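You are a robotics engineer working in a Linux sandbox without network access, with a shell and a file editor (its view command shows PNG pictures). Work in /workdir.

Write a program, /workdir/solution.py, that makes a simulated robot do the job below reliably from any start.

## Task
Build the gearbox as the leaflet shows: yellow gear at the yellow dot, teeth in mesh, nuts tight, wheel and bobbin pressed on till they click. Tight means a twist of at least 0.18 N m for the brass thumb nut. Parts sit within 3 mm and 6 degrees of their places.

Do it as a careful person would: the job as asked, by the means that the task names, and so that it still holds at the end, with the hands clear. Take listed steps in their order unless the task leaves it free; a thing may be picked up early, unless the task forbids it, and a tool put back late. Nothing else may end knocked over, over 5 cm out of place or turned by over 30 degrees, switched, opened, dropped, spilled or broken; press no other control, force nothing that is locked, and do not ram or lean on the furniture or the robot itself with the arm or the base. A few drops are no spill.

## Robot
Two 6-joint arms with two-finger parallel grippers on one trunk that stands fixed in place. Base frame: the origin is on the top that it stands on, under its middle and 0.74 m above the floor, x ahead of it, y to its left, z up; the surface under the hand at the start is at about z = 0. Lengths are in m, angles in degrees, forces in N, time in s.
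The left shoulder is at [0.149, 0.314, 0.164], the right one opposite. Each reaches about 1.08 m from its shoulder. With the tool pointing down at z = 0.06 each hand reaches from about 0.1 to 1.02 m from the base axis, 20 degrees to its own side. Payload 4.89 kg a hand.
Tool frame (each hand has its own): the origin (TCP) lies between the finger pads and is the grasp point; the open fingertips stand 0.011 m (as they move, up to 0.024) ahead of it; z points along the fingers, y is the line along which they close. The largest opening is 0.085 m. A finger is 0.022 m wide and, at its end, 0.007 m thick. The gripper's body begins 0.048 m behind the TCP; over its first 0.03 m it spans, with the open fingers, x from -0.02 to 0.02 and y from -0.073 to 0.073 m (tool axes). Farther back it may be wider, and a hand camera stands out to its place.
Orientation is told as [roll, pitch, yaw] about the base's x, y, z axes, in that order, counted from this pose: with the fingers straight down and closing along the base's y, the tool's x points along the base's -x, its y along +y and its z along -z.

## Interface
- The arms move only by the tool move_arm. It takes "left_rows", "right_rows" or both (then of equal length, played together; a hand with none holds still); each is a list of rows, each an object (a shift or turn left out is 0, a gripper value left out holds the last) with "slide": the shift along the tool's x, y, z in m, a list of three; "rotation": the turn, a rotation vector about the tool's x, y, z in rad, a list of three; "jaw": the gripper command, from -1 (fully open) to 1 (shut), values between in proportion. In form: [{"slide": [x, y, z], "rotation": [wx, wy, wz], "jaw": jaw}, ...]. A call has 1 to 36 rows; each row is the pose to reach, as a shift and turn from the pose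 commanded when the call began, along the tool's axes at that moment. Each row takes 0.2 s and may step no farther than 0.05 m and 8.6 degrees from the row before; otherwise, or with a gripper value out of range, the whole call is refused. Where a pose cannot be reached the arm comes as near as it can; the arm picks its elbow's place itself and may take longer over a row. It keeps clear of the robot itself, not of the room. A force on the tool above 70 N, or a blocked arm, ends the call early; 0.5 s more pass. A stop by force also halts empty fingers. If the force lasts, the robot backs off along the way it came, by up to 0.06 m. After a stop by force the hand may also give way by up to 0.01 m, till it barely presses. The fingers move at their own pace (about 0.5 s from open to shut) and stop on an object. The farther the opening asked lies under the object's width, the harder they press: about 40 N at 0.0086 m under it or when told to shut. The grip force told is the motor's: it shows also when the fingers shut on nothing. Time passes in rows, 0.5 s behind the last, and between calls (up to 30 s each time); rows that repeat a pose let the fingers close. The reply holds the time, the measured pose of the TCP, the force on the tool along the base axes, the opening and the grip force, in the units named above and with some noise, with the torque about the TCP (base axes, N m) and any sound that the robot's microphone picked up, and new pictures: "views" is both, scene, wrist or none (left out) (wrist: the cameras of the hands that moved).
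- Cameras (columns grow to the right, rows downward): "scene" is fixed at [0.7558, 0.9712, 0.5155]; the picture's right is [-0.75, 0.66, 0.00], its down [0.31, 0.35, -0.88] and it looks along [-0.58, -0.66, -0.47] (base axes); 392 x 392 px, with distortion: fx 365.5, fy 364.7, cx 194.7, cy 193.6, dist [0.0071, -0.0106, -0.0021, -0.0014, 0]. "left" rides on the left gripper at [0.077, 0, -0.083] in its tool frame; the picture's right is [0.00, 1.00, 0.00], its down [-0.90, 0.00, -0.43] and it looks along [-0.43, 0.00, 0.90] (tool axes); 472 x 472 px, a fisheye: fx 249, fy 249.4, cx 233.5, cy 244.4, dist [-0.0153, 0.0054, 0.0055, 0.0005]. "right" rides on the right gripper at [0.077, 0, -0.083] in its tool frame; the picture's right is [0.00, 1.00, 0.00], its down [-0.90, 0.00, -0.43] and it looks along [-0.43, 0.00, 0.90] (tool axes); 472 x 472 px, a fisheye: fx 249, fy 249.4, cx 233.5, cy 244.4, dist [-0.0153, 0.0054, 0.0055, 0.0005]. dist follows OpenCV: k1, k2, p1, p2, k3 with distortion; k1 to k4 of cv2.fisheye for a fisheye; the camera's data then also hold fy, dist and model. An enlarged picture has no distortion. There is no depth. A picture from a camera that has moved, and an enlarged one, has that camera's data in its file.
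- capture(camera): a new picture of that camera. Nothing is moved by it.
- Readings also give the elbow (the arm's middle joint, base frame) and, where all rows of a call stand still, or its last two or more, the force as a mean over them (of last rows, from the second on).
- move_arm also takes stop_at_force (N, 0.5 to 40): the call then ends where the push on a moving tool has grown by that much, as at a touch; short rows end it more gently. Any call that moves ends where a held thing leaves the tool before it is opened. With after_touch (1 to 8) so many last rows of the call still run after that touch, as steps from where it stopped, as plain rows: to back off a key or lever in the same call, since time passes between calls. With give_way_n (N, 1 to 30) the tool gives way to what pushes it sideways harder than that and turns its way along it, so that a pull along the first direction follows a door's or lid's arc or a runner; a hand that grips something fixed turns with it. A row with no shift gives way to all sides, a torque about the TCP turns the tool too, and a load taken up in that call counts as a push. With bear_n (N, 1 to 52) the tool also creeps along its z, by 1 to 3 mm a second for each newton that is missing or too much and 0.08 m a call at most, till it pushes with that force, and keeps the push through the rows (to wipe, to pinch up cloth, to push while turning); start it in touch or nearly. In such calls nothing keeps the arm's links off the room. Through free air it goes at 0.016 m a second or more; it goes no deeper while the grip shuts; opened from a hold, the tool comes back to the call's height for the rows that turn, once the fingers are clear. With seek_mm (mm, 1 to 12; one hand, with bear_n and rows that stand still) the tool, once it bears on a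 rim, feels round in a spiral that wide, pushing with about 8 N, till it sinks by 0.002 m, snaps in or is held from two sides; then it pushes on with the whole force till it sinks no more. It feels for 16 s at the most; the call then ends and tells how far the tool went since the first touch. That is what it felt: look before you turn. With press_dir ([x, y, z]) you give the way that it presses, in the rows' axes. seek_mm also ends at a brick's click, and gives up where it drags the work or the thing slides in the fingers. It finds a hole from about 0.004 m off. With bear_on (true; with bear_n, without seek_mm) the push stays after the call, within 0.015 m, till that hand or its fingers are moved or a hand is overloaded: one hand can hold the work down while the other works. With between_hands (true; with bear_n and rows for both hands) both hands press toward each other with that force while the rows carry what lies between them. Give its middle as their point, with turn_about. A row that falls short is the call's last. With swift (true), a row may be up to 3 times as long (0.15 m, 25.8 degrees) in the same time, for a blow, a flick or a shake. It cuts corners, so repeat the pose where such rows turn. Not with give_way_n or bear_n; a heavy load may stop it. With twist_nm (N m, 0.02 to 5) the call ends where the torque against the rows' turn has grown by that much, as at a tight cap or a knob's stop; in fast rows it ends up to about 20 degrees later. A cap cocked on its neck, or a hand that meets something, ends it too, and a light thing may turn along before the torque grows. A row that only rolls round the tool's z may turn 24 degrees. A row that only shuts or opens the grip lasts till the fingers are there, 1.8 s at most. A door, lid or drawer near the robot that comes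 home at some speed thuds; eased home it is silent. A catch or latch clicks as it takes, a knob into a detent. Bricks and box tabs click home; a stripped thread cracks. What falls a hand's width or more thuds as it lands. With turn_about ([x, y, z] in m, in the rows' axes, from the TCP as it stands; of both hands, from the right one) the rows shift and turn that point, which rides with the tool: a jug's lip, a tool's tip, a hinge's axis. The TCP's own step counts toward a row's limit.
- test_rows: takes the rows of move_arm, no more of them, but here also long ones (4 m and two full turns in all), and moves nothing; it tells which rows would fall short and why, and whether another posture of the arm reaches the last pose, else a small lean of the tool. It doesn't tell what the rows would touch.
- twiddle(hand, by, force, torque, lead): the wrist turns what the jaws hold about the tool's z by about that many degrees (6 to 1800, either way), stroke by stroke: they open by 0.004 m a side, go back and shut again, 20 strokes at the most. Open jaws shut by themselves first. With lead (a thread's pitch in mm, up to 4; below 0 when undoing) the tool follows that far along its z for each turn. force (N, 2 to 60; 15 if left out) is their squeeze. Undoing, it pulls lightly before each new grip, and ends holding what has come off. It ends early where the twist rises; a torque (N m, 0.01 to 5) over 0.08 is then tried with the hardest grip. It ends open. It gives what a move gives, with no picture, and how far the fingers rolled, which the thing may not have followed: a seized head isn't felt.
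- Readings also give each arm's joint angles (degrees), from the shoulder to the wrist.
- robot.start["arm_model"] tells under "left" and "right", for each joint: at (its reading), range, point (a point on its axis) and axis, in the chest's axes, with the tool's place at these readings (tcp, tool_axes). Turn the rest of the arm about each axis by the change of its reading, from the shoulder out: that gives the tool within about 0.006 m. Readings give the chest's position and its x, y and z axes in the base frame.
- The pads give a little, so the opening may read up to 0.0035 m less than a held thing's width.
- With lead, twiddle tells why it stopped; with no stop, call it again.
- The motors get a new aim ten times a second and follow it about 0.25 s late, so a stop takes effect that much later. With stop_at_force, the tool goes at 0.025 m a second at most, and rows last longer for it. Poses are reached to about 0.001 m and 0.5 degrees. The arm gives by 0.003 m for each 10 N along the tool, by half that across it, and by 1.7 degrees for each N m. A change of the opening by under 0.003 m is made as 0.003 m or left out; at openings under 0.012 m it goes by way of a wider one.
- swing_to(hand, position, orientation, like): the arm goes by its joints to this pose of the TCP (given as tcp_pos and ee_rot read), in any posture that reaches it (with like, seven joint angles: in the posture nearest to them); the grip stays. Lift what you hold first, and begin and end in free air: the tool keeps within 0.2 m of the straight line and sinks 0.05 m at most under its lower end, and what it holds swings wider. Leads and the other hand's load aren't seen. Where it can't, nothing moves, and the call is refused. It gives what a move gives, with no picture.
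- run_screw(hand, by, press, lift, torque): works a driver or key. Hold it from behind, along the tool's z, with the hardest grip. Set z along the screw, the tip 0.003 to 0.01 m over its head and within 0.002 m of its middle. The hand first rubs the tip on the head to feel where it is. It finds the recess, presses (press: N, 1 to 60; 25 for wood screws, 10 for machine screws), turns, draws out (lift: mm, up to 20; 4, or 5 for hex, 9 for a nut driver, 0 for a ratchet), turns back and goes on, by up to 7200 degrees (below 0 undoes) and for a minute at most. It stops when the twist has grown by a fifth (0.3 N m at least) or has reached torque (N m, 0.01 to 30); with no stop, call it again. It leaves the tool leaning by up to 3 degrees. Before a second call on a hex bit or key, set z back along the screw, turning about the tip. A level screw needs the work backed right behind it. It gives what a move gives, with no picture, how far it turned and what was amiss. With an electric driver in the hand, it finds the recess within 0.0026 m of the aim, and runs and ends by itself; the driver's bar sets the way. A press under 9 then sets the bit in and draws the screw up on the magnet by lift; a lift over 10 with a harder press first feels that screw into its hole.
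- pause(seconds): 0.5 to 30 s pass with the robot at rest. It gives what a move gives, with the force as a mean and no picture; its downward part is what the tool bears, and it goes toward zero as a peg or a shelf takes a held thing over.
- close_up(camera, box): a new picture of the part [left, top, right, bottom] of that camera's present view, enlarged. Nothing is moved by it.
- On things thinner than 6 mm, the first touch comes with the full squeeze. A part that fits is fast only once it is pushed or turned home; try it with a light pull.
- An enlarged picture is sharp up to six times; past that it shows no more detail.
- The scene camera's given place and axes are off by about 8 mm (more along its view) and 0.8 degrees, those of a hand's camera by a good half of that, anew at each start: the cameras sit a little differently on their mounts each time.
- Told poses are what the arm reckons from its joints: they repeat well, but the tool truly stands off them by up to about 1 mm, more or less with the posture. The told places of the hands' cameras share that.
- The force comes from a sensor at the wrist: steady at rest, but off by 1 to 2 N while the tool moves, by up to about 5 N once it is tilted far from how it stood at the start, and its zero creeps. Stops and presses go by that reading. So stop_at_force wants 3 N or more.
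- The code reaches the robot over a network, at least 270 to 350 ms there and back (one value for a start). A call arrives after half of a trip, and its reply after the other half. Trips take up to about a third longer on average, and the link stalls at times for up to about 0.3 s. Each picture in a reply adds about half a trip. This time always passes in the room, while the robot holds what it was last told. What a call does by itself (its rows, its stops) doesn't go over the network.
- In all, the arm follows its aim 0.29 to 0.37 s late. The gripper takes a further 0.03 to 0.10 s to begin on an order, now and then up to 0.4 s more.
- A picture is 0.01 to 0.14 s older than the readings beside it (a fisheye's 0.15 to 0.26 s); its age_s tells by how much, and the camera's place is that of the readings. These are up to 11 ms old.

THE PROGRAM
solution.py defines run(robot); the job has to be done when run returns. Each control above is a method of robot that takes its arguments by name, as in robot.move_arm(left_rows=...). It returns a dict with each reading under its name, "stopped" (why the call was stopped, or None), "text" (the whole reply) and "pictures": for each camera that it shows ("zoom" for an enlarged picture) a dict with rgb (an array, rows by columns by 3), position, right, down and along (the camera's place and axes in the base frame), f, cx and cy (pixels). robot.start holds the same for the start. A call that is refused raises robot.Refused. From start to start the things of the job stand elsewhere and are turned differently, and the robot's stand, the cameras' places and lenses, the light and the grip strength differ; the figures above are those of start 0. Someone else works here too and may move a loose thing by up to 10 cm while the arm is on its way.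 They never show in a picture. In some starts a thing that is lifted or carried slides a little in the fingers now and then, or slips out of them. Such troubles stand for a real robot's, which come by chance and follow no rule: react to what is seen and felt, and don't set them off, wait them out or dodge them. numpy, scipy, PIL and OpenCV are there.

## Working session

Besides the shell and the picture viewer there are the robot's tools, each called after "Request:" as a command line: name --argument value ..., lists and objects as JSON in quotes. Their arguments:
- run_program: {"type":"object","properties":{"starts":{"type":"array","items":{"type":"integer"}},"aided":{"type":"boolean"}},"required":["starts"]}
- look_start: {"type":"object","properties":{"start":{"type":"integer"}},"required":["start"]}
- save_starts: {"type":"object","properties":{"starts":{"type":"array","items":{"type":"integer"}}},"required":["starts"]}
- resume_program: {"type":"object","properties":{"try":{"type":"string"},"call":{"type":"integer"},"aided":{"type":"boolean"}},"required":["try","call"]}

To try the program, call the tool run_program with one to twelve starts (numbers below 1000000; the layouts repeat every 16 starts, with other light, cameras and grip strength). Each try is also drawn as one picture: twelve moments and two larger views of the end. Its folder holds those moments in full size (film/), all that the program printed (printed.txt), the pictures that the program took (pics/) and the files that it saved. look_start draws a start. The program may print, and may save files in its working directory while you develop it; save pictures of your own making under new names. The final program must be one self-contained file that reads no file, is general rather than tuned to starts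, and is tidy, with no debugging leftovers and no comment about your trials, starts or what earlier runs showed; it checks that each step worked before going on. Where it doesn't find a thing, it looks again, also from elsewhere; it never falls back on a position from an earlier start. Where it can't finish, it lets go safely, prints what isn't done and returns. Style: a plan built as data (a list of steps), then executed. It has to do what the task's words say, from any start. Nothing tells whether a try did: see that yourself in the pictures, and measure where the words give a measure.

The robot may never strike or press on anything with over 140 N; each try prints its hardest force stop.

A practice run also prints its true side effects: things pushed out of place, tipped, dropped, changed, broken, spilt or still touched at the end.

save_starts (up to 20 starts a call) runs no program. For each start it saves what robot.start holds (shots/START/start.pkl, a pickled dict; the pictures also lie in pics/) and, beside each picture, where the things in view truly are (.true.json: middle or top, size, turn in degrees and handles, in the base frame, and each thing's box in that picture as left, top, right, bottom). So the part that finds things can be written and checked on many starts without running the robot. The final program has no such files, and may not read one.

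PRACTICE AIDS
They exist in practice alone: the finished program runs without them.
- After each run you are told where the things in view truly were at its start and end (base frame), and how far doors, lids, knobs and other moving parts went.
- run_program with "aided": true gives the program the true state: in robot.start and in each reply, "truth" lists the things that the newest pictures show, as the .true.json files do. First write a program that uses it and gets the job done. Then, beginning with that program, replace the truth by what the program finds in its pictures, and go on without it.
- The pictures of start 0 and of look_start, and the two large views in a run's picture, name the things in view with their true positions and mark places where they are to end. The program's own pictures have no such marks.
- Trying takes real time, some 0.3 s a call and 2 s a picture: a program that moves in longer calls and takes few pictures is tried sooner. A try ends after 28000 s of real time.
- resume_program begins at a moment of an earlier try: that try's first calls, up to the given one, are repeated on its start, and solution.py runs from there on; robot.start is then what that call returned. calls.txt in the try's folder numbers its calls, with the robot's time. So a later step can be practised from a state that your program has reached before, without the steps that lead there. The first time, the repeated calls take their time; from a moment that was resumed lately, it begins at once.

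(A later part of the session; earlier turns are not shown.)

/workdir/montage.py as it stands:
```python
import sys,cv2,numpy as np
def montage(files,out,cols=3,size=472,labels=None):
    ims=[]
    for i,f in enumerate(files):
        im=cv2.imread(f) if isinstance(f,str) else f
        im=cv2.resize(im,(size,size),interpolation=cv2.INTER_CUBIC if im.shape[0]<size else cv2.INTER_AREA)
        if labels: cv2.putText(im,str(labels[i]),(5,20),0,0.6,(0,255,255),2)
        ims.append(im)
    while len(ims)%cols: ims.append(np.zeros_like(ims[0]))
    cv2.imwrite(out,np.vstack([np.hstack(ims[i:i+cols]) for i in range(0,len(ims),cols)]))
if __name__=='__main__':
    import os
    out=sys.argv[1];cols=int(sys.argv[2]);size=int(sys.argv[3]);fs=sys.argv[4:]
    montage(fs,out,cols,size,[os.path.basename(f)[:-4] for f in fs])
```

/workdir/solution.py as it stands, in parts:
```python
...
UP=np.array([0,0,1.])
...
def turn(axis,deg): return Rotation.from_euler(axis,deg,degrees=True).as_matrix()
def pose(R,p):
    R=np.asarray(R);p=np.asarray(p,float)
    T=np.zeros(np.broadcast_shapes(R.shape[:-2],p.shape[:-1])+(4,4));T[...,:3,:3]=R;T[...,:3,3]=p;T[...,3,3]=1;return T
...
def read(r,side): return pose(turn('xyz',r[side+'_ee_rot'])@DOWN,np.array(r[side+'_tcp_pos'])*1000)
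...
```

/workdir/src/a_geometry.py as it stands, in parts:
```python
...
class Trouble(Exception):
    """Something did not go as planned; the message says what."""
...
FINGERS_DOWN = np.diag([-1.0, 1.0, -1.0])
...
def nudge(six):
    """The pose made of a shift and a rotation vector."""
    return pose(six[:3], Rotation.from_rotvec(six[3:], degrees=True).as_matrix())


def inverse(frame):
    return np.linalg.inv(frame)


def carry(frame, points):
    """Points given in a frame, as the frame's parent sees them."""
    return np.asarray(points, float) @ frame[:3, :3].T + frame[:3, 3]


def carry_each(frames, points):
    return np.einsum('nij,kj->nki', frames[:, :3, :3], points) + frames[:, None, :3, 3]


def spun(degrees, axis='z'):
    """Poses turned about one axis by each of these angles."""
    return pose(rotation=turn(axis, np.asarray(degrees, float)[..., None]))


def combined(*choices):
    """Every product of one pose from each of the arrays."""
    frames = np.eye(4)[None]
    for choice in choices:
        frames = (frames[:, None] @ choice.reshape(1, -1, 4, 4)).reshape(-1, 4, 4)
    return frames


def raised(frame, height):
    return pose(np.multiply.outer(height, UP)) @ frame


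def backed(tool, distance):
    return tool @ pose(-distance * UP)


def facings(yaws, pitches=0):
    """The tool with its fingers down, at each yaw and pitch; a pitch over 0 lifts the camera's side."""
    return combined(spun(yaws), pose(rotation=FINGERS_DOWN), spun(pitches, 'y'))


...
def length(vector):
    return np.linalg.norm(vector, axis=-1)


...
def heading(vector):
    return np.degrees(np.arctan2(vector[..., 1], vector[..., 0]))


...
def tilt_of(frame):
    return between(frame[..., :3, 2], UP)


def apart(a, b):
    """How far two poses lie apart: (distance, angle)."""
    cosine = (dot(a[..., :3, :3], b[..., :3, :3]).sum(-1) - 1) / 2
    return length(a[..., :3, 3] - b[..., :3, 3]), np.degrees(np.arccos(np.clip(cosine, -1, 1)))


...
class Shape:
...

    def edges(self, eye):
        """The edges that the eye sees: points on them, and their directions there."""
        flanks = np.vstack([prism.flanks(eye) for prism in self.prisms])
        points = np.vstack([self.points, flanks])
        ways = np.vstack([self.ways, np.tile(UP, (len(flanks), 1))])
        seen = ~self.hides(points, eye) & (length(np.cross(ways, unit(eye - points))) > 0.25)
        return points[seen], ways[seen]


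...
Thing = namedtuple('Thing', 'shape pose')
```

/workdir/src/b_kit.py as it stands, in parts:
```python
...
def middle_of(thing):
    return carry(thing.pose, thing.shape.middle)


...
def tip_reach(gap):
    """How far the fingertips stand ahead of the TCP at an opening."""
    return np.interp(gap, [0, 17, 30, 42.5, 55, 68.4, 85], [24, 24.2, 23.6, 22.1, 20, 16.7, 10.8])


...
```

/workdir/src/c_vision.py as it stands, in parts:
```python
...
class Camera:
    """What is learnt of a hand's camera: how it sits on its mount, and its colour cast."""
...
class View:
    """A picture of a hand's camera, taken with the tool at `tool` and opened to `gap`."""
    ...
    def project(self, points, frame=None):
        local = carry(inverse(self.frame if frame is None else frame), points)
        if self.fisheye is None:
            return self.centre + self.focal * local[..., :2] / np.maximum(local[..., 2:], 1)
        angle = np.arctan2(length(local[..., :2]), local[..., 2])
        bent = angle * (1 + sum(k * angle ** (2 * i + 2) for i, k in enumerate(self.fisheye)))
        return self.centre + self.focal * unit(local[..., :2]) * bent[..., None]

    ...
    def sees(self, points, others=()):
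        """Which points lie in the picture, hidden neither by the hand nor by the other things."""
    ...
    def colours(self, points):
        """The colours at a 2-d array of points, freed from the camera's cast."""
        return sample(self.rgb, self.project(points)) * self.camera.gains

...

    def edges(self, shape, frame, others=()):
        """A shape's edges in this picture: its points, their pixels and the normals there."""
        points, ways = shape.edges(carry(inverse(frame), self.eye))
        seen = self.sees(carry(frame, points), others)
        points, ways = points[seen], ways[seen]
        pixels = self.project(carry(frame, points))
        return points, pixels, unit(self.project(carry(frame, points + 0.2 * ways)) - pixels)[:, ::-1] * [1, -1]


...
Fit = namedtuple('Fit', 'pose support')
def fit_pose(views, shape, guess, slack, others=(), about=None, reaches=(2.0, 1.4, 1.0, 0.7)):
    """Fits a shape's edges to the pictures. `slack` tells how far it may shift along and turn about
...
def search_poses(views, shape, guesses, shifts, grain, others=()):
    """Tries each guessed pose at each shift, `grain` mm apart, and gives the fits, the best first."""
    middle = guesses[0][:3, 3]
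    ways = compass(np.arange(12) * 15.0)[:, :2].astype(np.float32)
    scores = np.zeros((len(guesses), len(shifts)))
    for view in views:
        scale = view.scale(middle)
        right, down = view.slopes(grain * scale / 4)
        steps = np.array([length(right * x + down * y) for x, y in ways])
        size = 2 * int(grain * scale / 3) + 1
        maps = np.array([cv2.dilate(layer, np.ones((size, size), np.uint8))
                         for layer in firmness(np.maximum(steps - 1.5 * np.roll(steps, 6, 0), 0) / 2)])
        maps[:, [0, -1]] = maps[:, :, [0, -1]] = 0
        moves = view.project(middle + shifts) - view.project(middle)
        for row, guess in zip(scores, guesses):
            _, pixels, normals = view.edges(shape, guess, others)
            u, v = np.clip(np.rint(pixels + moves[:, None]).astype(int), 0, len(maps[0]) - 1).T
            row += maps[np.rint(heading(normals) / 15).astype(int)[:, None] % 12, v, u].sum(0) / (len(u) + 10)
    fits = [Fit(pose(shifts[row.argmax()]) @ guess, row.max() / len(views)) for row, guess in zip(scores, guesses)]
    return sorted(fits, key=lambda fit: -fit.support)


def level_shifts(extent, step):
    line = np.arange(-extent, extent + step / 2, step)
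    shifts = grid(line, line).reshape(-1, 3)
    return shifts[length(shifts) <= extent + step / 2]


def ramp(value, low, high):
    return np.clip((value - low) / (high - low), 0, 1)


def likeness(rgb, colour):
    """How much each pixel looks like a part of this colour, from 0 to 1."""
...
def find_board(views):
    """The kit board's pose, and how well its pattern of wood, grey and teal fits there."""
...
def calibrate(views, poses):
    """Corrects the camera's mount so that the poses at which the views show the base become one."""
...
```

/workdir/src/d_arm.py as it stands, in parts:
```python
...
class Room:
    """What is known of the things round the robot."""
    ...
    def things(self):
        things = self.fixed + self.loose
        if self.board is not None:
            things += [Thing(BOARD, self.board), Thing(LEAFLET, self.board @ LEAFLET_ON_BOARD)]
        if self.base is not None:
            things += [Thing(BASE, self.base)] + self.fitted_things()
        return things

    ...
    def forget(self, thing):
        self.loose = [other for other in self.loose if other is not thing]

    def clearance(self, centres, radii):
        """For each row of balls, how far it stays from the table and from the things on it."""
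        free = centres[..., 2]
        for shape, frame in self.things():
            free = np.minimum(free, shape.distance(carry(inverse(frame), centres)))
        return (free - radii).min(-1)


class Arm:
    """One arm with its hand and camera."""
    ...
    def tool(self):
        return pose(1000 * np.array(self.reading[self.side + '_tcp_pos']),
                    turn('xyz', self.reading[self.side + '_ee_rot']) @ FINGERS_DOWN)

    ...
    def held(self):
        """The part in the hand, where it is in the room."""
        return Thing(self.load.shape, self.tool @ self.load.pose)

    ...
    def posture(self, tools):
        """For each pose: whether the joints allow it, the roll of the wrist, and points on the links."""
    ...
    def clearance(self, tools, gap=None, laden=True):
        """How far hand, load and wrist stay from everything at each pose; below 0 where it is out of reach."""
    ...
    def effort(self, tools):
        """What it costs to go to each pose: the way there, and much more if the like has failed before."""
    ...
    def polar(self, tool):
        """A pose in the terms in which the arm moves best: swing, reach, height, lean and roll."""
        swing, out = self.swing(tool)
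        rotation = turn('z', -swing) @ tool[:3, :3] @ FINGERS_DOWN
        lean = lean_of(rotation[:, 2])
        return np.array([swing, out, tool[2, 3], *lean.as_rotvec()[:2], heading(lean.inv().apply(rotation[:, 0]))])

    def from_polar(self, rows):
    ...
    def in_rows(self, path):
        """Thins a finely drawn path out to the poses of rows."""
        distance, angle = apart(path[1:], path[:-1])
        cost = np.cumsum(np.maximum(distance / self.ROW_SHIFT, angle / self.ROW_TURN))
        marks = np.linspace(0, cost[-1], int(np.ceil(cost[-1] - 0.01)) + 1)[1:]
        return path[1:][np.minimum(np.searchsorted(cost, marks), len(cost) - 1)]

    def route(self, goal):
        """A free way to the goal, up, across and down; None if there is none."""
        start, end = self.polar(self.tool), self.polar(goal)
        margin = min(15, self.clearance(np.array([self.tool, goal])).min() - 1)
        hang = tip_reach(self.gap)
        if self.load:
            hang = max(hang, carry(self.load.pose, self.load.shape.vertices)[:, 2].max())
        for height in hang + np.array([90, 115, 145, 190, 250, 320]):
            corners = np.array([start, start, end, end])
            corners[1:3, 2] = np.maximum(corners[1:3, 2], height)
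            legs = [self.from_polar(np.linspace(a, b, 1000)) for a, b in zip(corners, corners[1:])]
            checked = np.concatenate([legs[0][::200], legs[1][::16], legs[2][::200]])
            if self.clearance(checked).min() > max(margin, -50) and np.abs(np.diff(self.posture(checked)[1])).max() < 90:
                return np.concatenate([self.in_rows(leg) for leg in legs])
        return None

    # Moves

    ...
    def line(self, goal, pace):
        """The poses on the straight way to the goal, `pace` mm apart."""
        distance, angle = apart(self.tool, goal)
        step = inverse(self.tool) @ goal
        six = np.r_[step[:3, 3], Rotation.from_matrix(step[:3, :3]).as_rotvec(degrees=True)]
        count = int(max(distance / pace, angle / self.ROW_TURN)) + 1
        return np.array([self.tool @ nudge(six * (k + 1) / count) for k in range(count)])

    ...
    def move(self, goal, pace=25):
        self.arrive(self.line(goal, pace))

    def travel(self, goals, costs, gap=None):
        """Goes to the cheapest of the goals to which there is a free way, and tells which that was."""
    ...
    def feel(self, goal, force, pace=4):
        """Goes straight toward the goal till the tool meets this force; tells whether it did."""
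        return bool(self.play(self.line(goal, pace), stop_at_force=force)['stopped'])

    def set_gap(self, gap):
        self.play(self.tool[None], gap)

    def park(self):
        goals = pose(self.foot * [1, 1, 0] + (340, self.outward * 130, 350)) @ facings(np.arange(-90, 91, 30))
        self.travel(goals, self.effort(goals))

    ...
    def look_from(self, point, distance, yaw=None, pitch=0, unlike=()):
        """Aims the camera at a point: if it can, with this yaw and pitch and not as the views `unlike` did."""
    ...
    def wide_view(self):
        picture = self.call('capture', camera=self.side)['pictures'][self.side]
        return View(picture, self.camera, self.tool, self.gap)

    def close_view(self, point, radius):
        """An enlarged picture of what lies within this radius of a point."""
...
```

```bash
cd /workdir && python3 - <<'EOF'
p='src/d_arm.py';s=open(p).read()
old=s[s.index("        margin = min(15, self.clearance"):s.index("        return None\n\n    # Moves")]
new='''        margin = np.clip(self.clearance(np.array([self.tool, goal])).min() - 1, -50, 10)
        hang = tip_reach(self.gap)
        if self.load:
            hang = max(hang, carry(self.load.pose, self.load.shape.vertices)[:, 2].max())
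        for height in hang + np.array([85, 110, 140, 190, 250, 320]):
            corners = np.array([start, start, end, end])
            corners[1:3, 2] = np.maximum(corners[1:3, 2], height)
            up, across, down = (self.from_polar(np.linspace(a, b, 961)) for a, b in zip(corners, corners[1:]))
            if (self.clearance(across[::16]).min() > 14 and self.clearance(np.r_[up[::120], down[::120]]).min() > margin
                    and np.abs(np.diff(self.posture(across[::16])[1])).max() < 90):
                return np.concatenate([self.in_rows(leg) for leg in (up, across, down)])
'''
s=s.replace(old,new)
open(p,'w').write(s)
EOF
cat > src/e_find.py <<'EOF'

# ------------------------------------------------------------------------------- finding parts

def resting(part, rotations, place):
    """The poses of a part so turned, with its middle over `place` and its lowest point at that height."""
    frames = pose(place) @ rotations @ pose(-part.middle)
    return raised(frames, place[2] + 0.4 - carry_each(frames, part.vertices)[..., 2].min(1))


def spins_of(part, pace):
    """The turns about its axis that make a part look different, `pace` mm apart at its rim."""
    return spun(np.linspace(0, part.period, 1 + int(np.radians(part.period) * part.extent / pace), endpoint=False))


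def colour_share(views, part, frame):
    """How much of the part at this pose has the part's colour in the pictures."""
    inner = np.vstack([0.7 * prism.vertices + 0.3 * prism.box.mean(0) for prism in part.prisms])
    return float(np.mean([likeness(view.colours(carry(frame, inner)[None]), part.colour) for view in views]))


def recognise(views, part, guesses, shifts, others):
    """The best pose of a part near one of the guesses; its support counts outline and colour."""
    slack = (3, 3, 3, 8, 8, 4 if part.period else 0)
    fits = []
    for rough in search_poses(views, part, guesses, shifts, 2.2, others)[:6]:
        fit = fit_pose(views, part, rough.pose, slack, others, rough.pose @ pose(part.middle), (3, 2, 1.4, 1, 0.7))
        fits.append(Fit(fit.pose, fit.support * ramp(colour_share(views, part, fit.pose), 0.1, 0.5)))
    return max(fits, key=lambda fit: fit.support)


def lying_ways(part):
    """The ways in which a part may have come to rest."""
    if part is BAR:
        return spins_of(part, 3)
    tilts = np.arange(15, 91 if part.even else 136, 15)
    leaning = [combined(spun(np.arange(0, 360, 30 if tilt < 30 else 15)), spun(tilt, 'y')) for tilt in tilts]
    return combined(np.concatenate([spun([0] if part.even else [0, 180], 'y')] + leaning), spins_of(part, 3.5))


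def levelled(views, fit, part, levels, others):
    """A part that stands on one of these levels, fitted anew as standing exactly so; any other as it is."""
    frame = fit.pose
    if part.even and tilt_of(frame) > 90:
        frame = frame @ pose(part.height * UP, turn('x', 180))
    level = min(levels, key=lambda z: abs(z - frame[2, 3]))
    if tilt_of(frame) > 4 or abs(level - frame[2, 3]) > 2:
        return frame
    upright = pose([*carry(frame, part.middle)[:2], level], turn('z', heading(frame[:3, 0])))
    return fit_pose(views, part, upright, (1, 1, 0, 0, 0, 2 if part.period else 0), others, reaches=(1.2, 0.8)).pose


def find_base(view, guess):
    """The base's pose in one picture, near the guess and either way round."""
    guesses = combined(guess, spun([0, 180]), spun(np.arange(-4.5, 4.6, 1.5)))
    rough = search_poses([view], BASE, guesses, level_shifts(24, 1.5), 3)[0]
    return fit_pose([view], BASE, rough.pose, (5, 5, 5, 0, 0, 2), reaches=(3, 2, 1.2, 0.8))
EOF
cat > src/f_grip.py <<'EOF'

# --------------------------------------------------------------------------------------- grips

def opening_for(part):
    return part.width + 13


def straight_grips(part):
    """The grips along a part's axis from above, as poses of the tool in the part's frame."""
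    yaws = np.arange(0, 360, min(part.period or 15, 180))
    return pose((part.tips + tip_reach(part.width)) * UP) @ facings(yaws)
EOF
cat > src/g_job.py <<'EOF'

# ------------------------------------------------------------------------------------- the job

class Job:
    HOVER = 8

    def __init__(self, robot):
        self.room = Room()
        self.arms = [Arm(robot, side, self.room) for side in ('left', 'right')]
        self.arm = self.arms[0]

    # Finding things

    def find_kit(self):
        views = [arm.first_view for arm in self.arms]
        board = find_board(views)
        for place, arm in itertools.product([(450, 350, 0), (600, 250, 0), (350, 600, 0)], self.arms):
            if board.support > 0.42:
                break
            arm.look_from(np.multiply(place, [1, arm.outward, 1]), 500)
            views.append(arm.wide_view())
            board = find_board(views)
        if board.support < 0.35:
            raise Trouble('the kit board was not found')
        self.room.board = board.pose
        self.room.base = board.pose @ pose((*BASE_ON_BOARD, PLATE_TOP))
        self.arm, idle = sorted(self.arms, key=lambda arm: length(arm.foot - self.room.base[:3, 3]))
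        idle.park()

    def measure_base(self):
        """Looks at the base from all round, which gives both its pose and that of the camera on its mount."""
        guess, views, fits = self.room.base, [], []
        for yaw, pitch, distance in ((0, 0, 250), (0, 25, 330), (90, 12, 250), (180, 0, 250), (180, 25, 220)):
            self.arm.look_from(guess[:3, 3], distance, heading(guess[:3, 0]) + yaw, pitch)
            view = self.arm.close_view(guess[:3, 3], 150)
            fit = find_base(view, guess)
            if fit.support > 0.3:
                views.append(view)
                fits.append(fit)
        alike = [[k for k, other in enumerate(fits) if apart(other.pose, fit.pose)[1] < 5] for fit in fits]
        chosen = max(alike, key=len, default=[])
        base = calibrate([views[k] for k in chosen], [fits[k].pose for k in chosen]) if len(chosen) >= 3 else None
        if not base or base.support < 0.3:
            raise Trouble('the base could not be measured')
        self.room.base = base.pose
        end_for_end = 180 * (apart(base.pose, guess)[1] > 90)
        self.room.board = base.pose @ spun(end_for_end) @ pose(-np.array([*BASE_ON_BOARD, PLATE_TOP]))
        self.room.board[2, 3] = 0

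    def two_views(self, point, radius):
        views = []
        for _ in range(2):
            self.arm.look_from(point, max(190, 2 * radius), unlike=views)
            views.append(self.arm.close_view(point, radius))
        return views

    def inspect(self, point, parts, guesses=None):
        """Looks closely at a place and notes which of these parts lies there, if any, and how."""
        views = self.two_views(point, max(part.extent for part in parts) + 18)
        others = self.room.things()
        shifts = combined(pose(level_shifts(12, 2)), pose(np.outer(np.arange(-7.5, 8, 2.5), UP)))[:, :3, 3]
        fits = [recognise(views, part, resting(part, lying_ways(part), point * [1, 1, 0] + 7 * UP)
                          if guesses is None else guesses, shifts, others) for part in parts]
        fit, part = max(zip(fits, parts), key=lambda pair: pair[0].support)
        if fit.support > 0.35:
            levels = self.room.base[2, 3] - PLATE_TOP + np.array([0, BOARD_TOP, 18, 26, PLATE_TOP])
            self.room.loose.append(Thing(part, levelled(views, fit, part, levels, others)))

    def overview(self):
        views = []
        for x in (-320, -160, 0, 160, 320):
            self.arm.look_from(carry(self.room.board, (x, -50, 0)), 290, heading(self.room.board[:3, 1]), 25)
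            views.append(self.arm.wide_view())
        return views

    # Handling parts

    def pick(self, thing):
        arm, part = self.arm, thing.shape
        grips = straight_grips(part)
        tools = thing.pose @ grips
        hovers = backed(tools, part.height - part.tips + 22)
        free = np.minimum(arm.clearance(tools, opening_for(part)), arm.clearance(tools, part.width + 5))
        costs = np.where((free > 0.8) & (arm.clearance(hovers, opening_for(part)) > 5), arm.effort(hovers), np.inf)
        choice = arm.travel(hovers, costs, opening_for(part))
        self.room.forget(thing)
        view = arm.close_view(middle_of(thing), part.extent + 12)
        fit = fit_pose([view], part, thing.pose, (1, 1, 0, 0, 0, 0), self.room.things(), pose(middle_of(thing)))
        if fit.support < 0.25:
            raise Trouble(f'the {part.name} is no longer where it was seen')
        goal = fit.pose @ grips[choice]
        arm.feel(goal, 6)
        if apart(arm.tool, goal)[0] > 2.5:
            arm.shunned.append(hovers[choice])
            arm.move(hovers[choice])
            raise Trouble(f'the fingers met something on their way to the {part.name}')
        arm.set_gap(0)
        if not -4.5 < arm.gap - part.width < 2.5:
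            raise Trouble(f'the fingers did not close on the {part.name}')
        arm.load = Thing(part, inverse(arm.tool) @ fit.pose)
        arm.move(raised(arm.tool, 25), 8)

    def measure_load(self, view):
        """Finds how the part sits in the fingers."""
        arm, part = self.arm, self.arm.load.shape
        slack = (1.5, 1, 0.5, 0.7, 3, 2 if part.period else 0)
        about = pose(carry(arm.held.pose, (part.tips + 4) * UP), arm.tool[:3, :3])
        fit = fit_pose([view], part, arm.held.pose, slack, self.room.things(), about)
        arm.load = Thing(part, inverse(arm.tool) @ fit.pose)

    def place_of(self, step, height, spin):
        return self.room.base @ pose((step.x, 0, height)) @ spun(spin)

    def bring(self, step):
        """Takes the held part over its place and lines it up there."""
        arm = self.arm
        across = heading((inverse(self.room.base) @ arm.tool)[:3, 1]) - heading((inverse(self.room.base) @ arm.held.pose)[:3, 0])
        spins = np.zeros(1) if step.part is BAR else np.arange(0, 360, 15) - across
        tools = self.place_of(step, step.mouth + self.HOVER, spins) @ inverse(arm.load.pose)
        seated = raised(tools, step.seat - step.mouth - self.HOVER)
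        costs = arm.effort(tools) + 400 * np.abs(tools[:, :3, 1] @ self.room.base[:3, 0])
        free = np.minimum(arm.clearance(seated, opening_for(step.part), laden=False), arm.clearance(tools))
        spin = spins[arm.travel(tools, np.where(free > 0.5, costs, np.inf))]
        self.measure_load(arm.close_view(middle_of(arm.held), step.part.extent + 15))
        arm.move(self.place_of(step, step.mouth + 3, spin) @ inverse(arm.load.pose))

    def height_over_seat(self, step):
        return (inverse(self.room.base) @ self.arm.held.pose)[2, 3] - step.seat

    def release(self, step):
        arm = self.arm
        place = inverse(self.room.base) @ arm.held.pose
        self.room.fitted[step] = pose((step.x, 0, step.seat), turn('z', heading(place[:3, 0])))
        arm.load = None
        arm.set_gap(opening_for(step.part))
        arm.move(raised(arm.tool, 75 - step.seat - step.part.tips), 15)
EOF
cat > dev/debug.py <<'EOF'

# ===== development only =====
import pickle, time, traceback
np.set_printoptions(suppress=True, linewidth=200, precision=2)
LOG = []; CALLS = [0]
_call = Arm.call
def _logged(self, control, **a):
    r = _call(self, control, **a); CALLS[0] += 1
    if r.get('pictures'):
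        for k, p in r['pictures'].items():
            LOG.append(dict(n=CALLS[0], pic=p, tool=self.tool, gap=self.gap, mount=self.camera.mount, side=self.side, load=self.load and (self.load.shape.name, self.load.pose), tag=TAG[0], truth=r.get('truth')))
    return r
Arm.call = _logged
TAG = ['']
def save(job):
    pickle.dump(dict(log=LOG, base=job.room.base, board=job.room.board, mount=job.arm.camera.mount, side=job.arm.side,
                     loose=[(t.shape.name, t.pose) for t in job.room.loose]), open('log.pkl', 'wb'))
def six(T): return np.r_[T[:3, 3], Rotation.from_matrix(T[:3, :3]).as_rotvec(degrees=True)]
def force(job): return np.array(job.arm.reading[job.arm.side + '_force']) @ job.room.base[:3, :3]
def state(job, step, what=''):
    a = job.arm; T = inverse(job.room.base) @ a.held.pose
    print(f'  [{CALLS[0]}] {what} foot {T[:3,3]-[step.x,0,0]} tilt {T[:2,2]*57.3} F {force(job)} gap {a.gap:.1f} stop {(a.reading["stopped"] or "")[:60]}')
EOF
cat > dev/x1.py <<'EOF'
def run(robot):
    job = Job(robot); t0 = time.time()
    try:
        job.find_kit(); job.measure_base(); arm = job.arm; room = job.room
        print('base', six(room.base), 'mount', six(arm.camera.mount), time.time() - t0)
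        TAG[0] = 'overview'; job.overview()
        truth = {}
        for r in [robot.start] + LOG:
            for t in r.get('truth') or []: truth[(t['name'], tuple(np.round(t['centre'], 2)))] = t
        parts = {s.part.name: s.part for s in PLAN}
        T = [t for t in truth.values() if t['name'] in parts]
        T.sort(key=lambda t: carry(inverse(room.board), 1000 * np.array(t['centre']))[0])
        for t in T:
            p = parts[t['name']]; c = 1000 * np.array(t['centre']); TAG[0] = ('inspect', p.name, c, t['tilt']); n = len(room.loose); t1 = time.process_time()
            g = None
            if p is AXLE: g = pose(c - 30 * UP)[None]
            if p is BAR: g = pose(c - 4 * UP, room.board[:3, :3]) @ spun([0, 180])
            job.inspect(c + [3, -2, 0], [p], g)
            print(p.name, t['tilt'], [(middle_of(x) - c, tilt_of(x.pose).round(1)) for x in room.loose[n:]], round(time.process_time() - t1, 1))
        pickle.dump(dict(base=room.base, board=room.board, mount=arm.camera.mount, side=arm.side, loose=[(t.shape.name, t.pose) for t in room.loose]), open('state.pkl', 'wb'))
        print('calls', CALLS[0])
        for step in PLAN[:6]:
            TAG[0] = step.label; print(step.label)
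            job.pick([t for t in room.loose if t.shape is step.part][0]); before = arm.load.pose
            job.bring(step); print('  in hand', six(arm.load.pose)[:3] - six(before)[:3], (arm.load.pose[:3, 2] - before[:3, 2]) * 57.3); state(job, step, 'hover')
            arm.feel(raised(arm.tool, -job.height_over_seat(step) - 8), 10); state(job, step, 'felt')
            job.release(step)
    except Exception: traceback.print_exc(file=__import__('sys').stdout)
    save(job)
EOF
cat > build.sh <<'EOF'
#!/bin/bash
# build.sh            -> the final program;  build.sh x1 -> with dev/debug.py and dev/x1.py
cd /workdir
if [ -z "$1" ]; then cat src/*.py > solution.py; else cat src/*.py dev/debug.py dev/$1.py > solution.py; fi
python3 -m py_compile solution.py && wc -l solution.py
EOF
chmod +x build.sh; ./build.sh x1
cat > dev/fake.py <<'EOF'
# a kinematic stand-in for the robot, to catch plain errors offline
import pickle,sys
src=open('/workdir/solution.py').read();exec(src)
class Fake:
    class Refused(Exception):pass
    def __init__(s,n):
        s.start=pickle.load(open(f'/workdir/shots/{n}/start.pkl','rb'));s.r=dict(s.start);s.r['pictures']={};s.rows=0
    def move_arm(s,**k):
        side='left' if 'left_rows' in k else 'right';rows=k[side+'_rows'];assert 1<=len(rows)<=36
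        T0=pose(1000*np.array(s.r[side+'_tcp_pos']),turn('xyz',s.r[side+'_ee_rot'])@FINGERS_DOWN);P=T0
        for r in rows:
            T=T0@nudge(np.r_[np.array(r['slide'])*1000,np.degrees(r['rotation'])]);d,a=apart(P,T);assert d<50 and a<8.6,(d,a);P=T;s.rows+=1
            if 'jaw' in r:s.r[side+'_finger_gap']=.0425*(1-r['jaw'])
        s.r[side+'_tcp_pos']=list(T[:3,3]/1000);s.r[side+'_ee_rot']=list(Rotation.from_matrix(T[:3,:3]@FINGERS_DOWN).as_euler('xyz',degrees=True));s.r['stopped']=None
        return dict(s.r)
if __name__=='__main__':
  for n in (8,13):
    f=Fake(n);job=Job(f);t=time.time();job.find_kit();print(job.arm.side,f.rows,time.time()-t)
    g=job.room.base
    for yaw, pitch, distance in ((0, 0, 250), (0, 25, 330), (90, 12, 250), (180, 0, 250), (180, 25, 220)):
        job.arm.look_from(g[:3,3],distance,heading(g[:3,0])+yaw,pitch);print(carry(inverse(g),job.arm.tool[:3,3]),job.arm.polar(job.arm.tool),f.rows,round(time.time()-t,1))
    for x in (-320, -160, 0, 160, 320):
        job.arm.look_from(carry(job.room.board, (x, -50, 0)), 290, heading(job.room.board[:3, 1]), 25);print(carry(inverse(g),job.arm.tool[:3,3]),job.arm.polar(job.arm.tool),f.rows,round(time.time()-t,1))
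EOF
python3 dev/fake.py
```

```text
1142 solution.py
right 18 4.564284324645996
[-30.5    1.67 143.71] [  6.74 212.27 173.71   0.     0.   -51.74] 31 4.6
[ 32.36   1.76 223.13] [-17.67 284.65 253.13   0.2    0.39 -27.33] 37 4.6
[ -1.67   0.04 146.91] [  8.33 272.18 176.91  -0.13   0.17  36.67] 52 4.7
[ 30.5   -1.67 143.71] [ -5.35 224.32 173.71   0.     0.   140.35] 67 4.7
[-33.36  -1.64 113.14] [ 31.57 221.27 143.14  -0.42  -0.1  103.43] 73 4.7
[-313.19   17.05  153.14] [ 59.16 409.04 183.14   0.21   0.38 -29.16] 90 4.8
[-161.71   17.72  153.14] [ 40.43 358.44 183.14  -0.03   0.43   4.57] 96 4.8
[ -1.71  17.72 153.14] [ 15.39 347.1  183.14  -0.22   0.38  29.61] 102 4.8
[158.29  17.72 153.14] [ -3.62 404.57 183.14  -0.33   0.29  48.62] 108 4.9
[318.29  17.72 153.14] [-15.32 508.01 183.14  -0.38   0.22  60.32] 114 4.9
left 18 4.380672931671143
[-31.07  -0.95 141.87] [   8.96  223.21  171.87    0.      0.   -143.96] 38 4.4
[ 31.19  -1.03 221.71] [ -26.96  208.35  251.71    0.41   -0.14 -108.04] 44 4.4
[  0.95  -0.9  145.23] [ -4.81 266.49 175.23   0.14   0.16 -40.19] 59 4.5
[ 31.07   0.95 141.87] [ -2.52 204.85 171.87   0.     0.    47.52] 74 4.5
[-32.02   0.92 111.71] [ 20.33 286.98 141.71  -0.18   0.4   24.67] 80 4.5
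[-319.01   16.49  151.71] [ 16.95 512.82 181.71   0.39   0.21 -61.95] 95 4.6
[-159.01   16.49  151.71] [  5.88 404.87 181.71   0.34   0.28 -50.88] 101 4.6
[  0.99  16.49 151.71] [-12.57 340.66 181.71   0.23   0.37 -32.43] 107 4.6
[160.99  16.49 151.71] [-37.92 345.52 181.71   0.05   0.43  -7.08] 113 4.7
[320.99  16.49 151.71] [-62.05 417.04 181.71  -0.13   0.42  17.05] 119 4.7
```

Request:
run_program --starts '[8]' --aided true

```text
start 8: the program ran to its end; ended at 29 s after 11 calls; force stops 0; side effects: none; picture: runs/008_start8/film.png
truly, at the start (base frame, m): steel axle middle [0.148, -0.014, 0.048], turned -45.0 degrees; steel axle middle [0.18, -0.046, 0.048], turned -45.0 degrees; steel axle middle [0.212, -0.078, 0.048], turned -45.0 degrees; small yellow gear middle [0.166, -0.138, 0.044], turned -45.0 degrees; blue double gear middle [0.463, -0.35, 0.027], turned -45.0 degrees; white spacer middle [0.289, -0.476, 0.006], turned -92.0 degrees; white spacer middle [0.091, -0.134, 0.02], turned 96.0 degrees; large red gear middle [0.468, -0.454, 0.038], turned -45.0 degrees; teal bridge bar middle [0.343, -0.209, 0.03], turned -45.0 degrees; brass thumb nut middle [0.111, -0.214, 0.022], turned 131.0 degrees; brass thumb nut middle [0.398, -0.498, 0.022], turned 27.0 degrees; black hand wheel middle [0.106, -0.078, 0.023], turned -45.0 degrees; green bobbin middle [0.541, -0.399, 0.029], turned -45.0 degrees; gearbox leaflet middle [0.431, -0.064, 0.133], turned -46.0 degrees
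truly, at the end (base frame, m): steel axle middle [0.148, -0.014, 0.048], turned -45.0 degrees; steel axle middle [0.18, -0.046, 0.048], turned -45.0 degrees; steel axle middle [0.212, -0.078, 0.048], turned -45.0 degrees; small yellow gear middle [0.166, -0.138, 0.044], turned -45.0 degrees; blue double gear middle [0.463, -0.35, 0.027], turned -45.0 degrees; white spacer middle [0.289, -0.476, 0.006], turned -92.0 degrees; white spacer middle [0.091, -0.134, 0.02], turned 96.0 degrees; large red gear middle [0.468, -0.454, 0.038], turned -45.0 degrees; teal bridge bar middle [0.343, -0.209, 0.03], turned -45.0 degrees; brass thumb nut middle [0.111, -0.214, 0.022], turned 131.0 degrees; brass thumb nut middle [0.398, -0.498, 0.022], turned 27.0 degrees; black hand wheel middle [0.106, -0.078, 0.023], turned -45.0 degrees; green bobbin middle [0.541, -0.399, 0.029], turned -45.0 degrees; gearbox base middle [0.269, -0.283, 0.052], turned -45.0 degrees; gearbox kit board middle [0.293, -0.258, 0.015], turned -45.0 degrees; gearbox leaflet middle [0.431, -0.064, 0.133], turned -46.0 degrees
Traceback (most recent call last):
  File "solution.py", line 1117, in run
    job.find_kit(); job.measure_base(); arm = job.arm; room = job.room
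                    ~~~~~~~~~~~~~~~~^^
  File "solution.py", line 1003, in measure_base
    self.room.board[2, 3] = 0
    ~~~~~~~~~~~~~~~^^^^^^
IndexError: index 2 is out of bounds for axis 0 with size 1
```

```bash
cd /workdir && python3 - <<'EOF'
p='src/a_geometry.py';s=open(p).read()
s=s.replace('''    return pose(rotation=turn(axis, np.asarray(degrees, float)[..., None]))''','''    return pose(rotation=turn(axis, np.reshape(degrees, (-1, 1))).reshape(np.shape(degrees) + (3, 3)))''')
open(p,'w').write(s)
EOF
./build.sh x1 && python3 dev/fake.py | tail -1 && python3 - <<'EOF'
import sys,time
exec(open('/workdir/solution.py').read())
d=pickle.load(open('/workdir/runs/008_start8/log.pkl','rb'));print(six(d['base']),six(d['mount']))
L=pickle.load(open('/workdir/runs/005_start13/log.pkl','rb'));cam=Camera();cam.mount=nudge(np.array([-2.61,-5.03,-2.19,-.486,-.2,.123]))
def rd(r,side): return pose(np.array(r[side+'_tcp_pos'])*1000,turn('xyz',r[side+'_ee_rot'])@FINGERS_DOWN)
B=pose([282.94,297.98,30.5],turn('z',-134.96));W=B@pose([0,35,-30])
shifts = combined(pose(level_shifts(12, 2)), pose(np.outer(np.arange(-7.5, 8, 2.5), UP)))[:, :3, 3]
for kind,idx,xyz in((YELLOW,(22,23),(-175,-5,14)),(NUT,(28,29),(-187,-82,14)),(BLUE,(38,39),(169,100,14)),(SPACER,(40,41),(-310,-147,0))):
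    vs=[View(L[i][2]['zoom'],cam,rd(L[i][1],'left'),85) for i in idx];t=time.time()
    g=resting(kind,lying_ways(kind),carry(W,xyz)*[1,1,0]+[3,-2,7]);f=recognise(vs,kind,g,shifts,[])
    print(kind.name,len(g),f.support,carry(inverse(W),f.pose[:3,3]),tilt_of(f.pose),time.time()-t, carry(inverse(W),levelled(vs,f,kind,[.5,14.5],[])[:3,3]))
EOF
```

```text
1142 solution.py
[320.99  16.49 151.71] [-62.05 417.04 181.71  -0.13   0.42  17.05] 119 5.2
[ 268.33 -284.49   28.93    0.      0.    -45.14] [-1.82 -2.59 -5.28 -0.02  0.33 -0.13]
small yellow gear 1442 0.7444817860555699 [-174.87   -4.86   14.4 ] 0.14948256002996735 21.207950592041016 [-174.95   -4.7    14.  ]
brass thumb nut 206 0.8535702071486823 [-186.99  -81.43   14.32] 0.2536743864701746 1.8337085247039795 [-186.98  -81.19   14.  ]
blue double gear 1442 0.6070674576076651 [168.68 100.09  14.43] 0.6773677136994481 42.404537200927734 [168.69 100.05  14.  ]
white spacer 133 0.9248457934497115 [-309.78 -145.99   -0.04] 0.6451447833231827 1.1308062076568604 [-309.8  -146.12    0.  ]
```

```bash
cd /workdir && python3 - <<'EOF'
p='src/a_geometry.py';s=open(p).read()
s=s.replace('''    def edges(self, eye):
        """The edges that the eye sees: points on them, and their directions there."""
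        flanks = np.vstack([prism.flanks(eye) for prism in self.prisms])
        points = np.vstack([self.points, flanks])
        ways = np.vstack([self.ways, np.tile(UP, (len(flanks), 1))])
''','''    def edges(self, eye, most):
        """The edges that the eye sees: so many points on them at most, and their directions there."""
        flanks = np.vstack([prism.flanks(eye) for prism in self.prisms])
        points = np.vstack([self.points, flanks])
        ways = np.vstack([self.ways, np.tile(UP, (len(flanks), 1))])
        chosen = np.arange(len(points)) * 0.618034 % 1 < most / len(points)
        points, ways = points[chosen], ways[chosen]
''')
open(p,'w').write(s)
p='src/c_vision.py';s=open(p).read()
s=s.replace("def edges(self, shape, frame, others=()):","def edges(self, shape, frame, others=(), most=2000):")
s=s.replace("shape.edges(carry(inverse(frame), self.eye))","shape.edges(carry(inverse(frame), self.eye), most)")
s=s.replace("_, pixels, normals = view.edges(shape, guess, others)","_, pixels, normals = view.edges(shape, guess, in_the_way, 240)")
s=s.replace('''        moves = view.project(middle + shifts) - view.project(middle)
''','''        moves = view.project(middle + shifts) - view.project(middle)
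        in_the_way = [other for other in others if not view.sees(carry(guesses[0], shape.points), [other]).all()]
''')
open(p,'w').write(s)
p='src/e_find.py';s=open(p).read()
old=s[s.index("def lying_ways"):s.index("def levelled")]
s=s.replace(old,'''def standing_ways(part):
    """The ways in which a part may stand on an end."""
    return combined(spun([0] if part.even or part is BAR else [0, 180], 'y'), spins_of(part, 2.5))


def lying_ways(part):
    """The ways in which a part may lean or lie."""
    tilts = [8] if part is BAR else np.arange(15, 91 if part.even else 136, 15)
    leans = [combined(spun(np.arange(0, 360, 30 if tilt < 30 else 15)), spun(tilt, 'y')) for tilt in tilts]
    return combined(np.concatenate(leans), spins_of(part, 5))


''')
open(p,'w').write(s)
p='src/g_job.py';s=open(p).read()
old=s[s.index("        fits = [recognise(views, part, resting"):s.index("        if fit.support > 0.35:")]
s=s.replace(old,'''        fit, part = Fit(None, 0.0), None
        for ways in (standing_ways, lying_ways):
            for kind in parts:
                poses = resting(kind, ways(kind), point * [1, 1, 0] + 7 * UP) if guesses is None else guesses
                fit, part = max((fit, part), (recognise(views, kind, poses, shifts, others), kind), key=lambda pair: pair[0].support)
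            if fit.support > 0.5 and min(tilt_of(fit.pose), 180 - tilt_of(fit.pose)) < 4:
                break
''')
open(p,'w').write(s)
EOF
./build.sh x1 && python3 - <<'EOF'
import sys,time,cProfile
exec(open('/workdir/solution.py').read())
L=pickle.load(open('/workdir/runs/005_start13/log.pkl','rb'));cam=Camera();cam.mount=nudge(np.array([-2.61,-5.03,-2.19,-.486,-.2,.123]))
def rd(r,side): return pose(np.array(r[side+'_tcp_pos'])*1000,turn('xyz',r[side+'_ee_rot'])@FINGERS_DOWN)
B=pose([282.94,297.98,30.5],turn('z',-134.96));W=B@pose([0,35,-30])
shifts = combined(pose(level_shifts(12, 2)), pose(np.outer(np.arange(-7.5, 8, 2.5), UP)))[:, :3, 3]
for kind,idx,xyz in((YELLOW,(22,23),(-175,-5,14)),(NUT,(28,29),(-187,-82,14)),(BLUE,(38,39),(169,100,14)),(SPACER,(40,41),(-310,-147,0))):
  for ways in(standing_ways,lying_ways):
    vs=[View(L[i][2]['zoom'],cam,rd(L[i][1],'left'),85) for i in idx];t=time.time()
    g=resting(kind,ways(kind),carry(W,xyz)*[1,1,0]+[3,-2,7]);f=recognise(vs,kind,g,shifts,[Thing(BOARD,W),Thing(BASE,B)])
    print(kind.name,len(g),f.support,carry(inverse(W),f.pose[:3,3]),tilt_of(f.pose),time.time()-t)
EOF
```

```text
1152 solution.py
small yellow gear 18 0.7448439641013752 [-174.87   -4.86   14.4 ] 0.14870357166645023 0.6061303615570068
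small yellow gear 1020 0.36337738727547725 [-174.68   -7.81   14.04] 16.26214656857975 9.69005036354065
brass thumb nut 2 0.8425169542301377 [-186.93  -81.46   14.33] 0.4454003173533893 0.2655320167541504
brass thumb nut 204 0.853196715619129 [-186.94  -81.46   14.32] 0.44428923880990395 2.1190590858459473
blue double gear 18 0.6063168290351323 [168.67 100.1   14.43] 0.680658116066892 0.8238723278045654
blue double gear 1020 0.3404345234887327 [170.53 101.83  15.66] 6.530633219843603 10.335442304611206
white spacer 1 0.9229725316865477 [-309.8  -146.01   -0.04] 0.5159747335898338 0.18338298797607422
white spacer 132 0.9248457934497115 [-309.78 -145.99   -0.04] 0.6451447833231827 0.9089481830596924
```

Request:
run_program --starts '[8]' --aided true

```text
start 8: the program ran to its end; ended at 236 s after 120 calls; force stops 0; side effects: none; picture: runs/009_start8/film.png
truly, at the start (base frame, m): steel axle middle [0.148, -0.014, 0.048], turned -45.0 degrees; steel axle middle [0.18, -0.046, 0.048], turned -45.0 degrees; steel axle middle [0.212, -0.078, 0.048], turned -45.0 degrees; small yellow gear middle [0.166, -0.138, 0.044], turned -45.0 degrees; blue double gear middle [0.463, -0.35, 0.027], turned -45.0 degrees; white spacer middle [0.289, -0.476, 0.006], turned -92.0 degrees; white spacer middle [0.091, -0.134, 0.02], turned 96.0 degrees; large red gear middle [0.468, -0.454, 0.038], turned -45.0 degrees; teal bridge bar middle [0.343, -0.209, 0.03], turned -45.0 degrees; brass thumb nut middle [0.111, -0.214, 0.022], turned 131.0 degrees; brass thumb nut middle [0.398, -0.498, 0.022], turned 27.0 degrees; black hand wheel middle [0.106, -0.078, 0.023], turned -45.0 degrees; green bobbin middle [0.541, -0.399, 0.029], turned -45.0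 degrees; gearbox leaflet middle [0.431, -0.064, 0.133], turned -46.0 degrees
truly, at the end (base frame, m): steel axle middle [0.209, -0.235, 0.035], turned -115.0 degrees; steel axle middle [0.264, -0.278, 0.048], turned -75.0 degrees; steel axle middle [0.295, -0.31, 0.048], turned -91.0 degrees; small yellow gear middle [0.166, -0.138, 0.044], turned -45.0 degrees; blue double gear middle [0.463, -0.35, 0.027], turned -45.0 degrees; white spacer middle [0.289, -0.476, 0.006], turned -92.0 degrees; white spacer middle [0.295, -0.31, 0.036], turned 24.0 degrees; large red gear middle [0.468, -0.454, 0.038], turned -45.0 degrees; teal bridge bar middle [0.343, -0.209, 0.03], turned -45.0 degrees; brass thumb nut middle [0.111, -0.214, 0.022], turned 131.0 degrees; brass thumb nut middle [0.398, -0.498, 0.022], turned 27.0 degrees; black hand wheel middle [0.106, -0.078, 0.023], turned -45.0 degrees; green bobbin middle [0.541, -0.399, 0.029], turned -45.0 degrees; gearbox base middle [0.269, -0.283, 0.052], turned -45.0 degrees; gearbox kit board middle [0.293, -0.258, 0.015], turned -45.0 degrees; gearbox leaflet middle [0.431, -0.064, 0.133], turned -46.0 degrees
 0 [(array([-0.19, -1.32, -1.03]), np.float64(0.0))] 0.4
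steel axle 0 [(array([-0.34, -1.09, -1.03]), np.float64(0.0))] 0.4
small yellow gear 0 [(array([-0.12, -1.33, -1.53]), np.float64(0.0))] 0.9
brass thumb nut 0 [(array([-0.26, -1.76, -1.03]), np.float64(0.0))] 0.5
teal bridge bar 0 [(array([-0.46, -0.82, -1.03]), np.float64(0.0))] 0.6
white spacer 0 [(array([ 0.03, -1.66, -1.03]), np.float64(0.0))] 0.6
blue double gear 0 [(array([  0.08,  -1.43, -16.03]), np.float64(178.7))] 1.2
brass thumb nut 0 [(array([-0.43, -1.8 , -1.09]), np.float64(5.7))] 2.4
large red gear 0 [(array([-0.06, -1.43, -1.53]), np.float64(0.0))] 1.0
green bobbin 0 [(array([-0.24, -1.92, -1.03]), np.float64(0.0))] 0.5
calls 75
axle at the yellow dot
  in hand [ 3.6  -0.98 -0.06] [-3.02  0.29  0.08]
  [84] hover foot [0.29 0.37 2.14] tilt [-0.08 -0.01] F [-0.35 -0.07 -0.9 ] gap 10.0 stop 
  [85] felt foot [ 0.57  1.33 -0.46] tilt [-0.08 -0.11] F [0.07 0.78 0.6 ] gap 10.0 stop stopped in row 3 (right hand): the force on the tool changed
middle axle
  in hand [-1.32 -0.88  0.05] [ 0.81 -0.13  0.01]
  [95] hover foot [ 0.5  -0.35  2.55] tilt [-0.21  0.26] F [-0.85 -0.43 -0.4 ] gap 10.0 stop 
  [96] felt foot [  0.85   0.43 -12.15] tilt [-0.21  0.26] F [-0.21  0.21  1.6 ] gap 10.0 stop stopped in row 6 (right hand): the force on the tool changed
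far axle
  in hand [-1.65 -0.82  0.08] [ 1.09 -0.18  0.01]
  [106] hover foot [0.87 0.36 3.  ] tilt [0.11 0.11] F [-0.35  0.21  0.5 ] gap 10.0 stop 
  [107] felt foot [  0.87   0.5  -12.2 ] tilt [0.11 0.11] F [-0.85  0.28  1.  ] gap 10.0 stop stopped in row 6 (right hand): the force on the tool changed
spacer on the far axle
  in hand [-1.13  0.44 -0.11] [ 3.76 -0.05  0.12]
  [117] hover foot [-0.09 -0.14 50.78] tilt [-0.17  0.15] F [-1.13 -0.43  0.5 ] gap 17.6 stop 
  [118] felt foot [ 0.26 -0.11 46.88] tilt [-0.17  0.25] F [-0.71 -0.29  0.3 ] gap 17.6 stop stopped in row 4 (right hand): the force on the tool changed
blue gear on the middle axle
Traceback (most recent call last):
  File "solution.py", line 1147, in run
    job.pick([t for t in room.loose if t.shape is step.part][0]); before = arm.load.pose
    ~~~~~~~~^^^^^^^^^^^^^^^^^^^^^^^^^^^^^^^^^^^^^^^^^^^^^^^^^^^^
  File "solution.py", line 1050, in pick
    choice = arm.travel(hovers, costs, opening_for(part))
  File "solution.py", line 853, in travel
    raise Trouble('there is no free way to where the hand is needed')
<run_path>.Trouble: there is no free way to where the hand is needed
```

```bash
cd /workdir && cat > dev/lib.py <<'EOF'
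import sys,time,pickle,json,glob
exec(''.join(open(f).read() for f in sorted(glob.glob('/workdir/src/*.py'))))
from montage import montage
np.set_printoptions(suppress=True,linewidth=200,precision=2)
PARTS={s.part.name:s.part for s in PLAN}
def six(T): return np.r_[T[:3, 3], Rotation.from_matrix(T[:3, :3]).as_rotvec(degrees=True)]
def load(run):
    d=pickle.load(open(glob.glob(f'/workdir/runs/{int(run):03d}_*/log.pkl')[0],'rb'));cam=Camera();cam.mount=d['mount']
    if 'gains' in d: cam.gains=d['gains']
    for e in d['log']: e['view']=View(e['pic'],cam,e['tool'],e['gap'])
    d['cam']=cam;return d
def bgr(view): return np.ascontiguousarray(view.rgb[:,:,::-1].astype('u1'))
def draw(view,shape,T,others=(),im=None,col=(255,0,255)):
    im=bgr(view) if im is None else im
    P,uv,n=view.edges(shape,T,others)
    for (u,v),(a,b) in zip(uv,n): cv2.line(im,(int((u-b*1.2)*16),int((v+a*1.2)*16)),(int((u+b*1.2)*16),int((v-a*1.2)*16)),col,1,cv2.LINE_AA,4)
    return im
EOF
cat > dev/t3.py <<'EOF'
exec(open('dev/lib.py').read())
d=load(9);ims=[]
for e in d['log']:
    if e['load']:
        v=e['view'];p=PARTS[e['load'][0]];L=e['load'][1];T=v.tool@L
        print(e['n'],p.name,'foot',L[:3,3],'axis',L[:3,2]*57.3,'tool',six(inverse(d['base'])@v.tool@spun(180,'x'))[:3],tilt_of(v.tool))
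        ims.append(draw(v,BASE,d['base'],im=draw(v,p,T),col=(0,255,0)))
        about=pose(carry(T,(p.tips+4)*UP),v.tool[:3,:3])
        f=fit_pose([v],p,T,(1.5,1,.5,.7,3,0),about=about);N=inverse(v.tool)@f.pose
        print('    fit foot',N[:3,3],'axis',N[:3,2]*57.3,f.support)
        ims.append(draw(v,p,f.pose))
montage(ims,'pics/a.png',4,472)
EOF
rm -f pics/a.png; python3 dev/t3.py; head -8 runs/009_start8/printed.txt
```

```text
83 steel axle foot [ 0.33  0.04 61.83] axis [ -0.   -0.1 -57.3] tool [-52.4    0.17  69.93] 179.77639329307073
    fit foot [ 3.93 -0.94 61.76] axis [ -3.02   0.19 -57.22] 0.23541698652981685
94 steel axle foot [ 0.23 -0.26 62.83] axis [  0.2   0.2 -57.3] tool [-7.49 -0.83 71.43] 179.49009829756065
    fit foot [-1.09 -1.14 62.87] axis [  1.01   0.07 -57.29] 0.7710763420568938
105 steel axle foot [-0.08 -0.25 62.63] axis [  0.2   0.1 -57.3] tool [37.05 -0.62 69.63] 179.50000000000088
    fit foot [-1.74 -1.06 62.71] axis [  1.29  -0.08 -57.29] 0.7698917791919655
116 white spacer foot [-0.2   0.09 26.83] axis [ -0.    0.1 -57.3] tool [37.47  1.5  83.63] 179.90000000000344
    fit foot [-1.33  0.53 26.72] axis [  3.76   0.05 -57.18] 0.28028124050851083
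base [ 268.26 -284.34   28.97    0.      0.    -45.26] mount [-1.46 -2.68 -5.18 -0.05  0.22 -0.02] 31.943357229232788
steel axle 0 [(array([-0.09, -1.48, -1.03]), np.float64(0.0))] 0.4
black hand wheel 0 [(array([-0.54, -1.03, -1.03]), np.float64(0.0))] 1.9
white spacer 0 [(array([-0.98, -1.75, -1.03]), np.float64(0.0))] 0.4
steel axle 0 [(array([-0.19, -1.32, -1.03]), np.float64(0.0))] 0.4
steel axle 0 [(array([-0.34, -1.09, -1.03]), np.float64(0.0))] 0.4
small yellow gear 0 [(array([-0.12, -1.33, -1.53]), np.float64(0.0))] 0.9
brass thumb nut 0 [(array([-0.26, -1.76, -1.03]), np.float64(0.0))] 0.5
```

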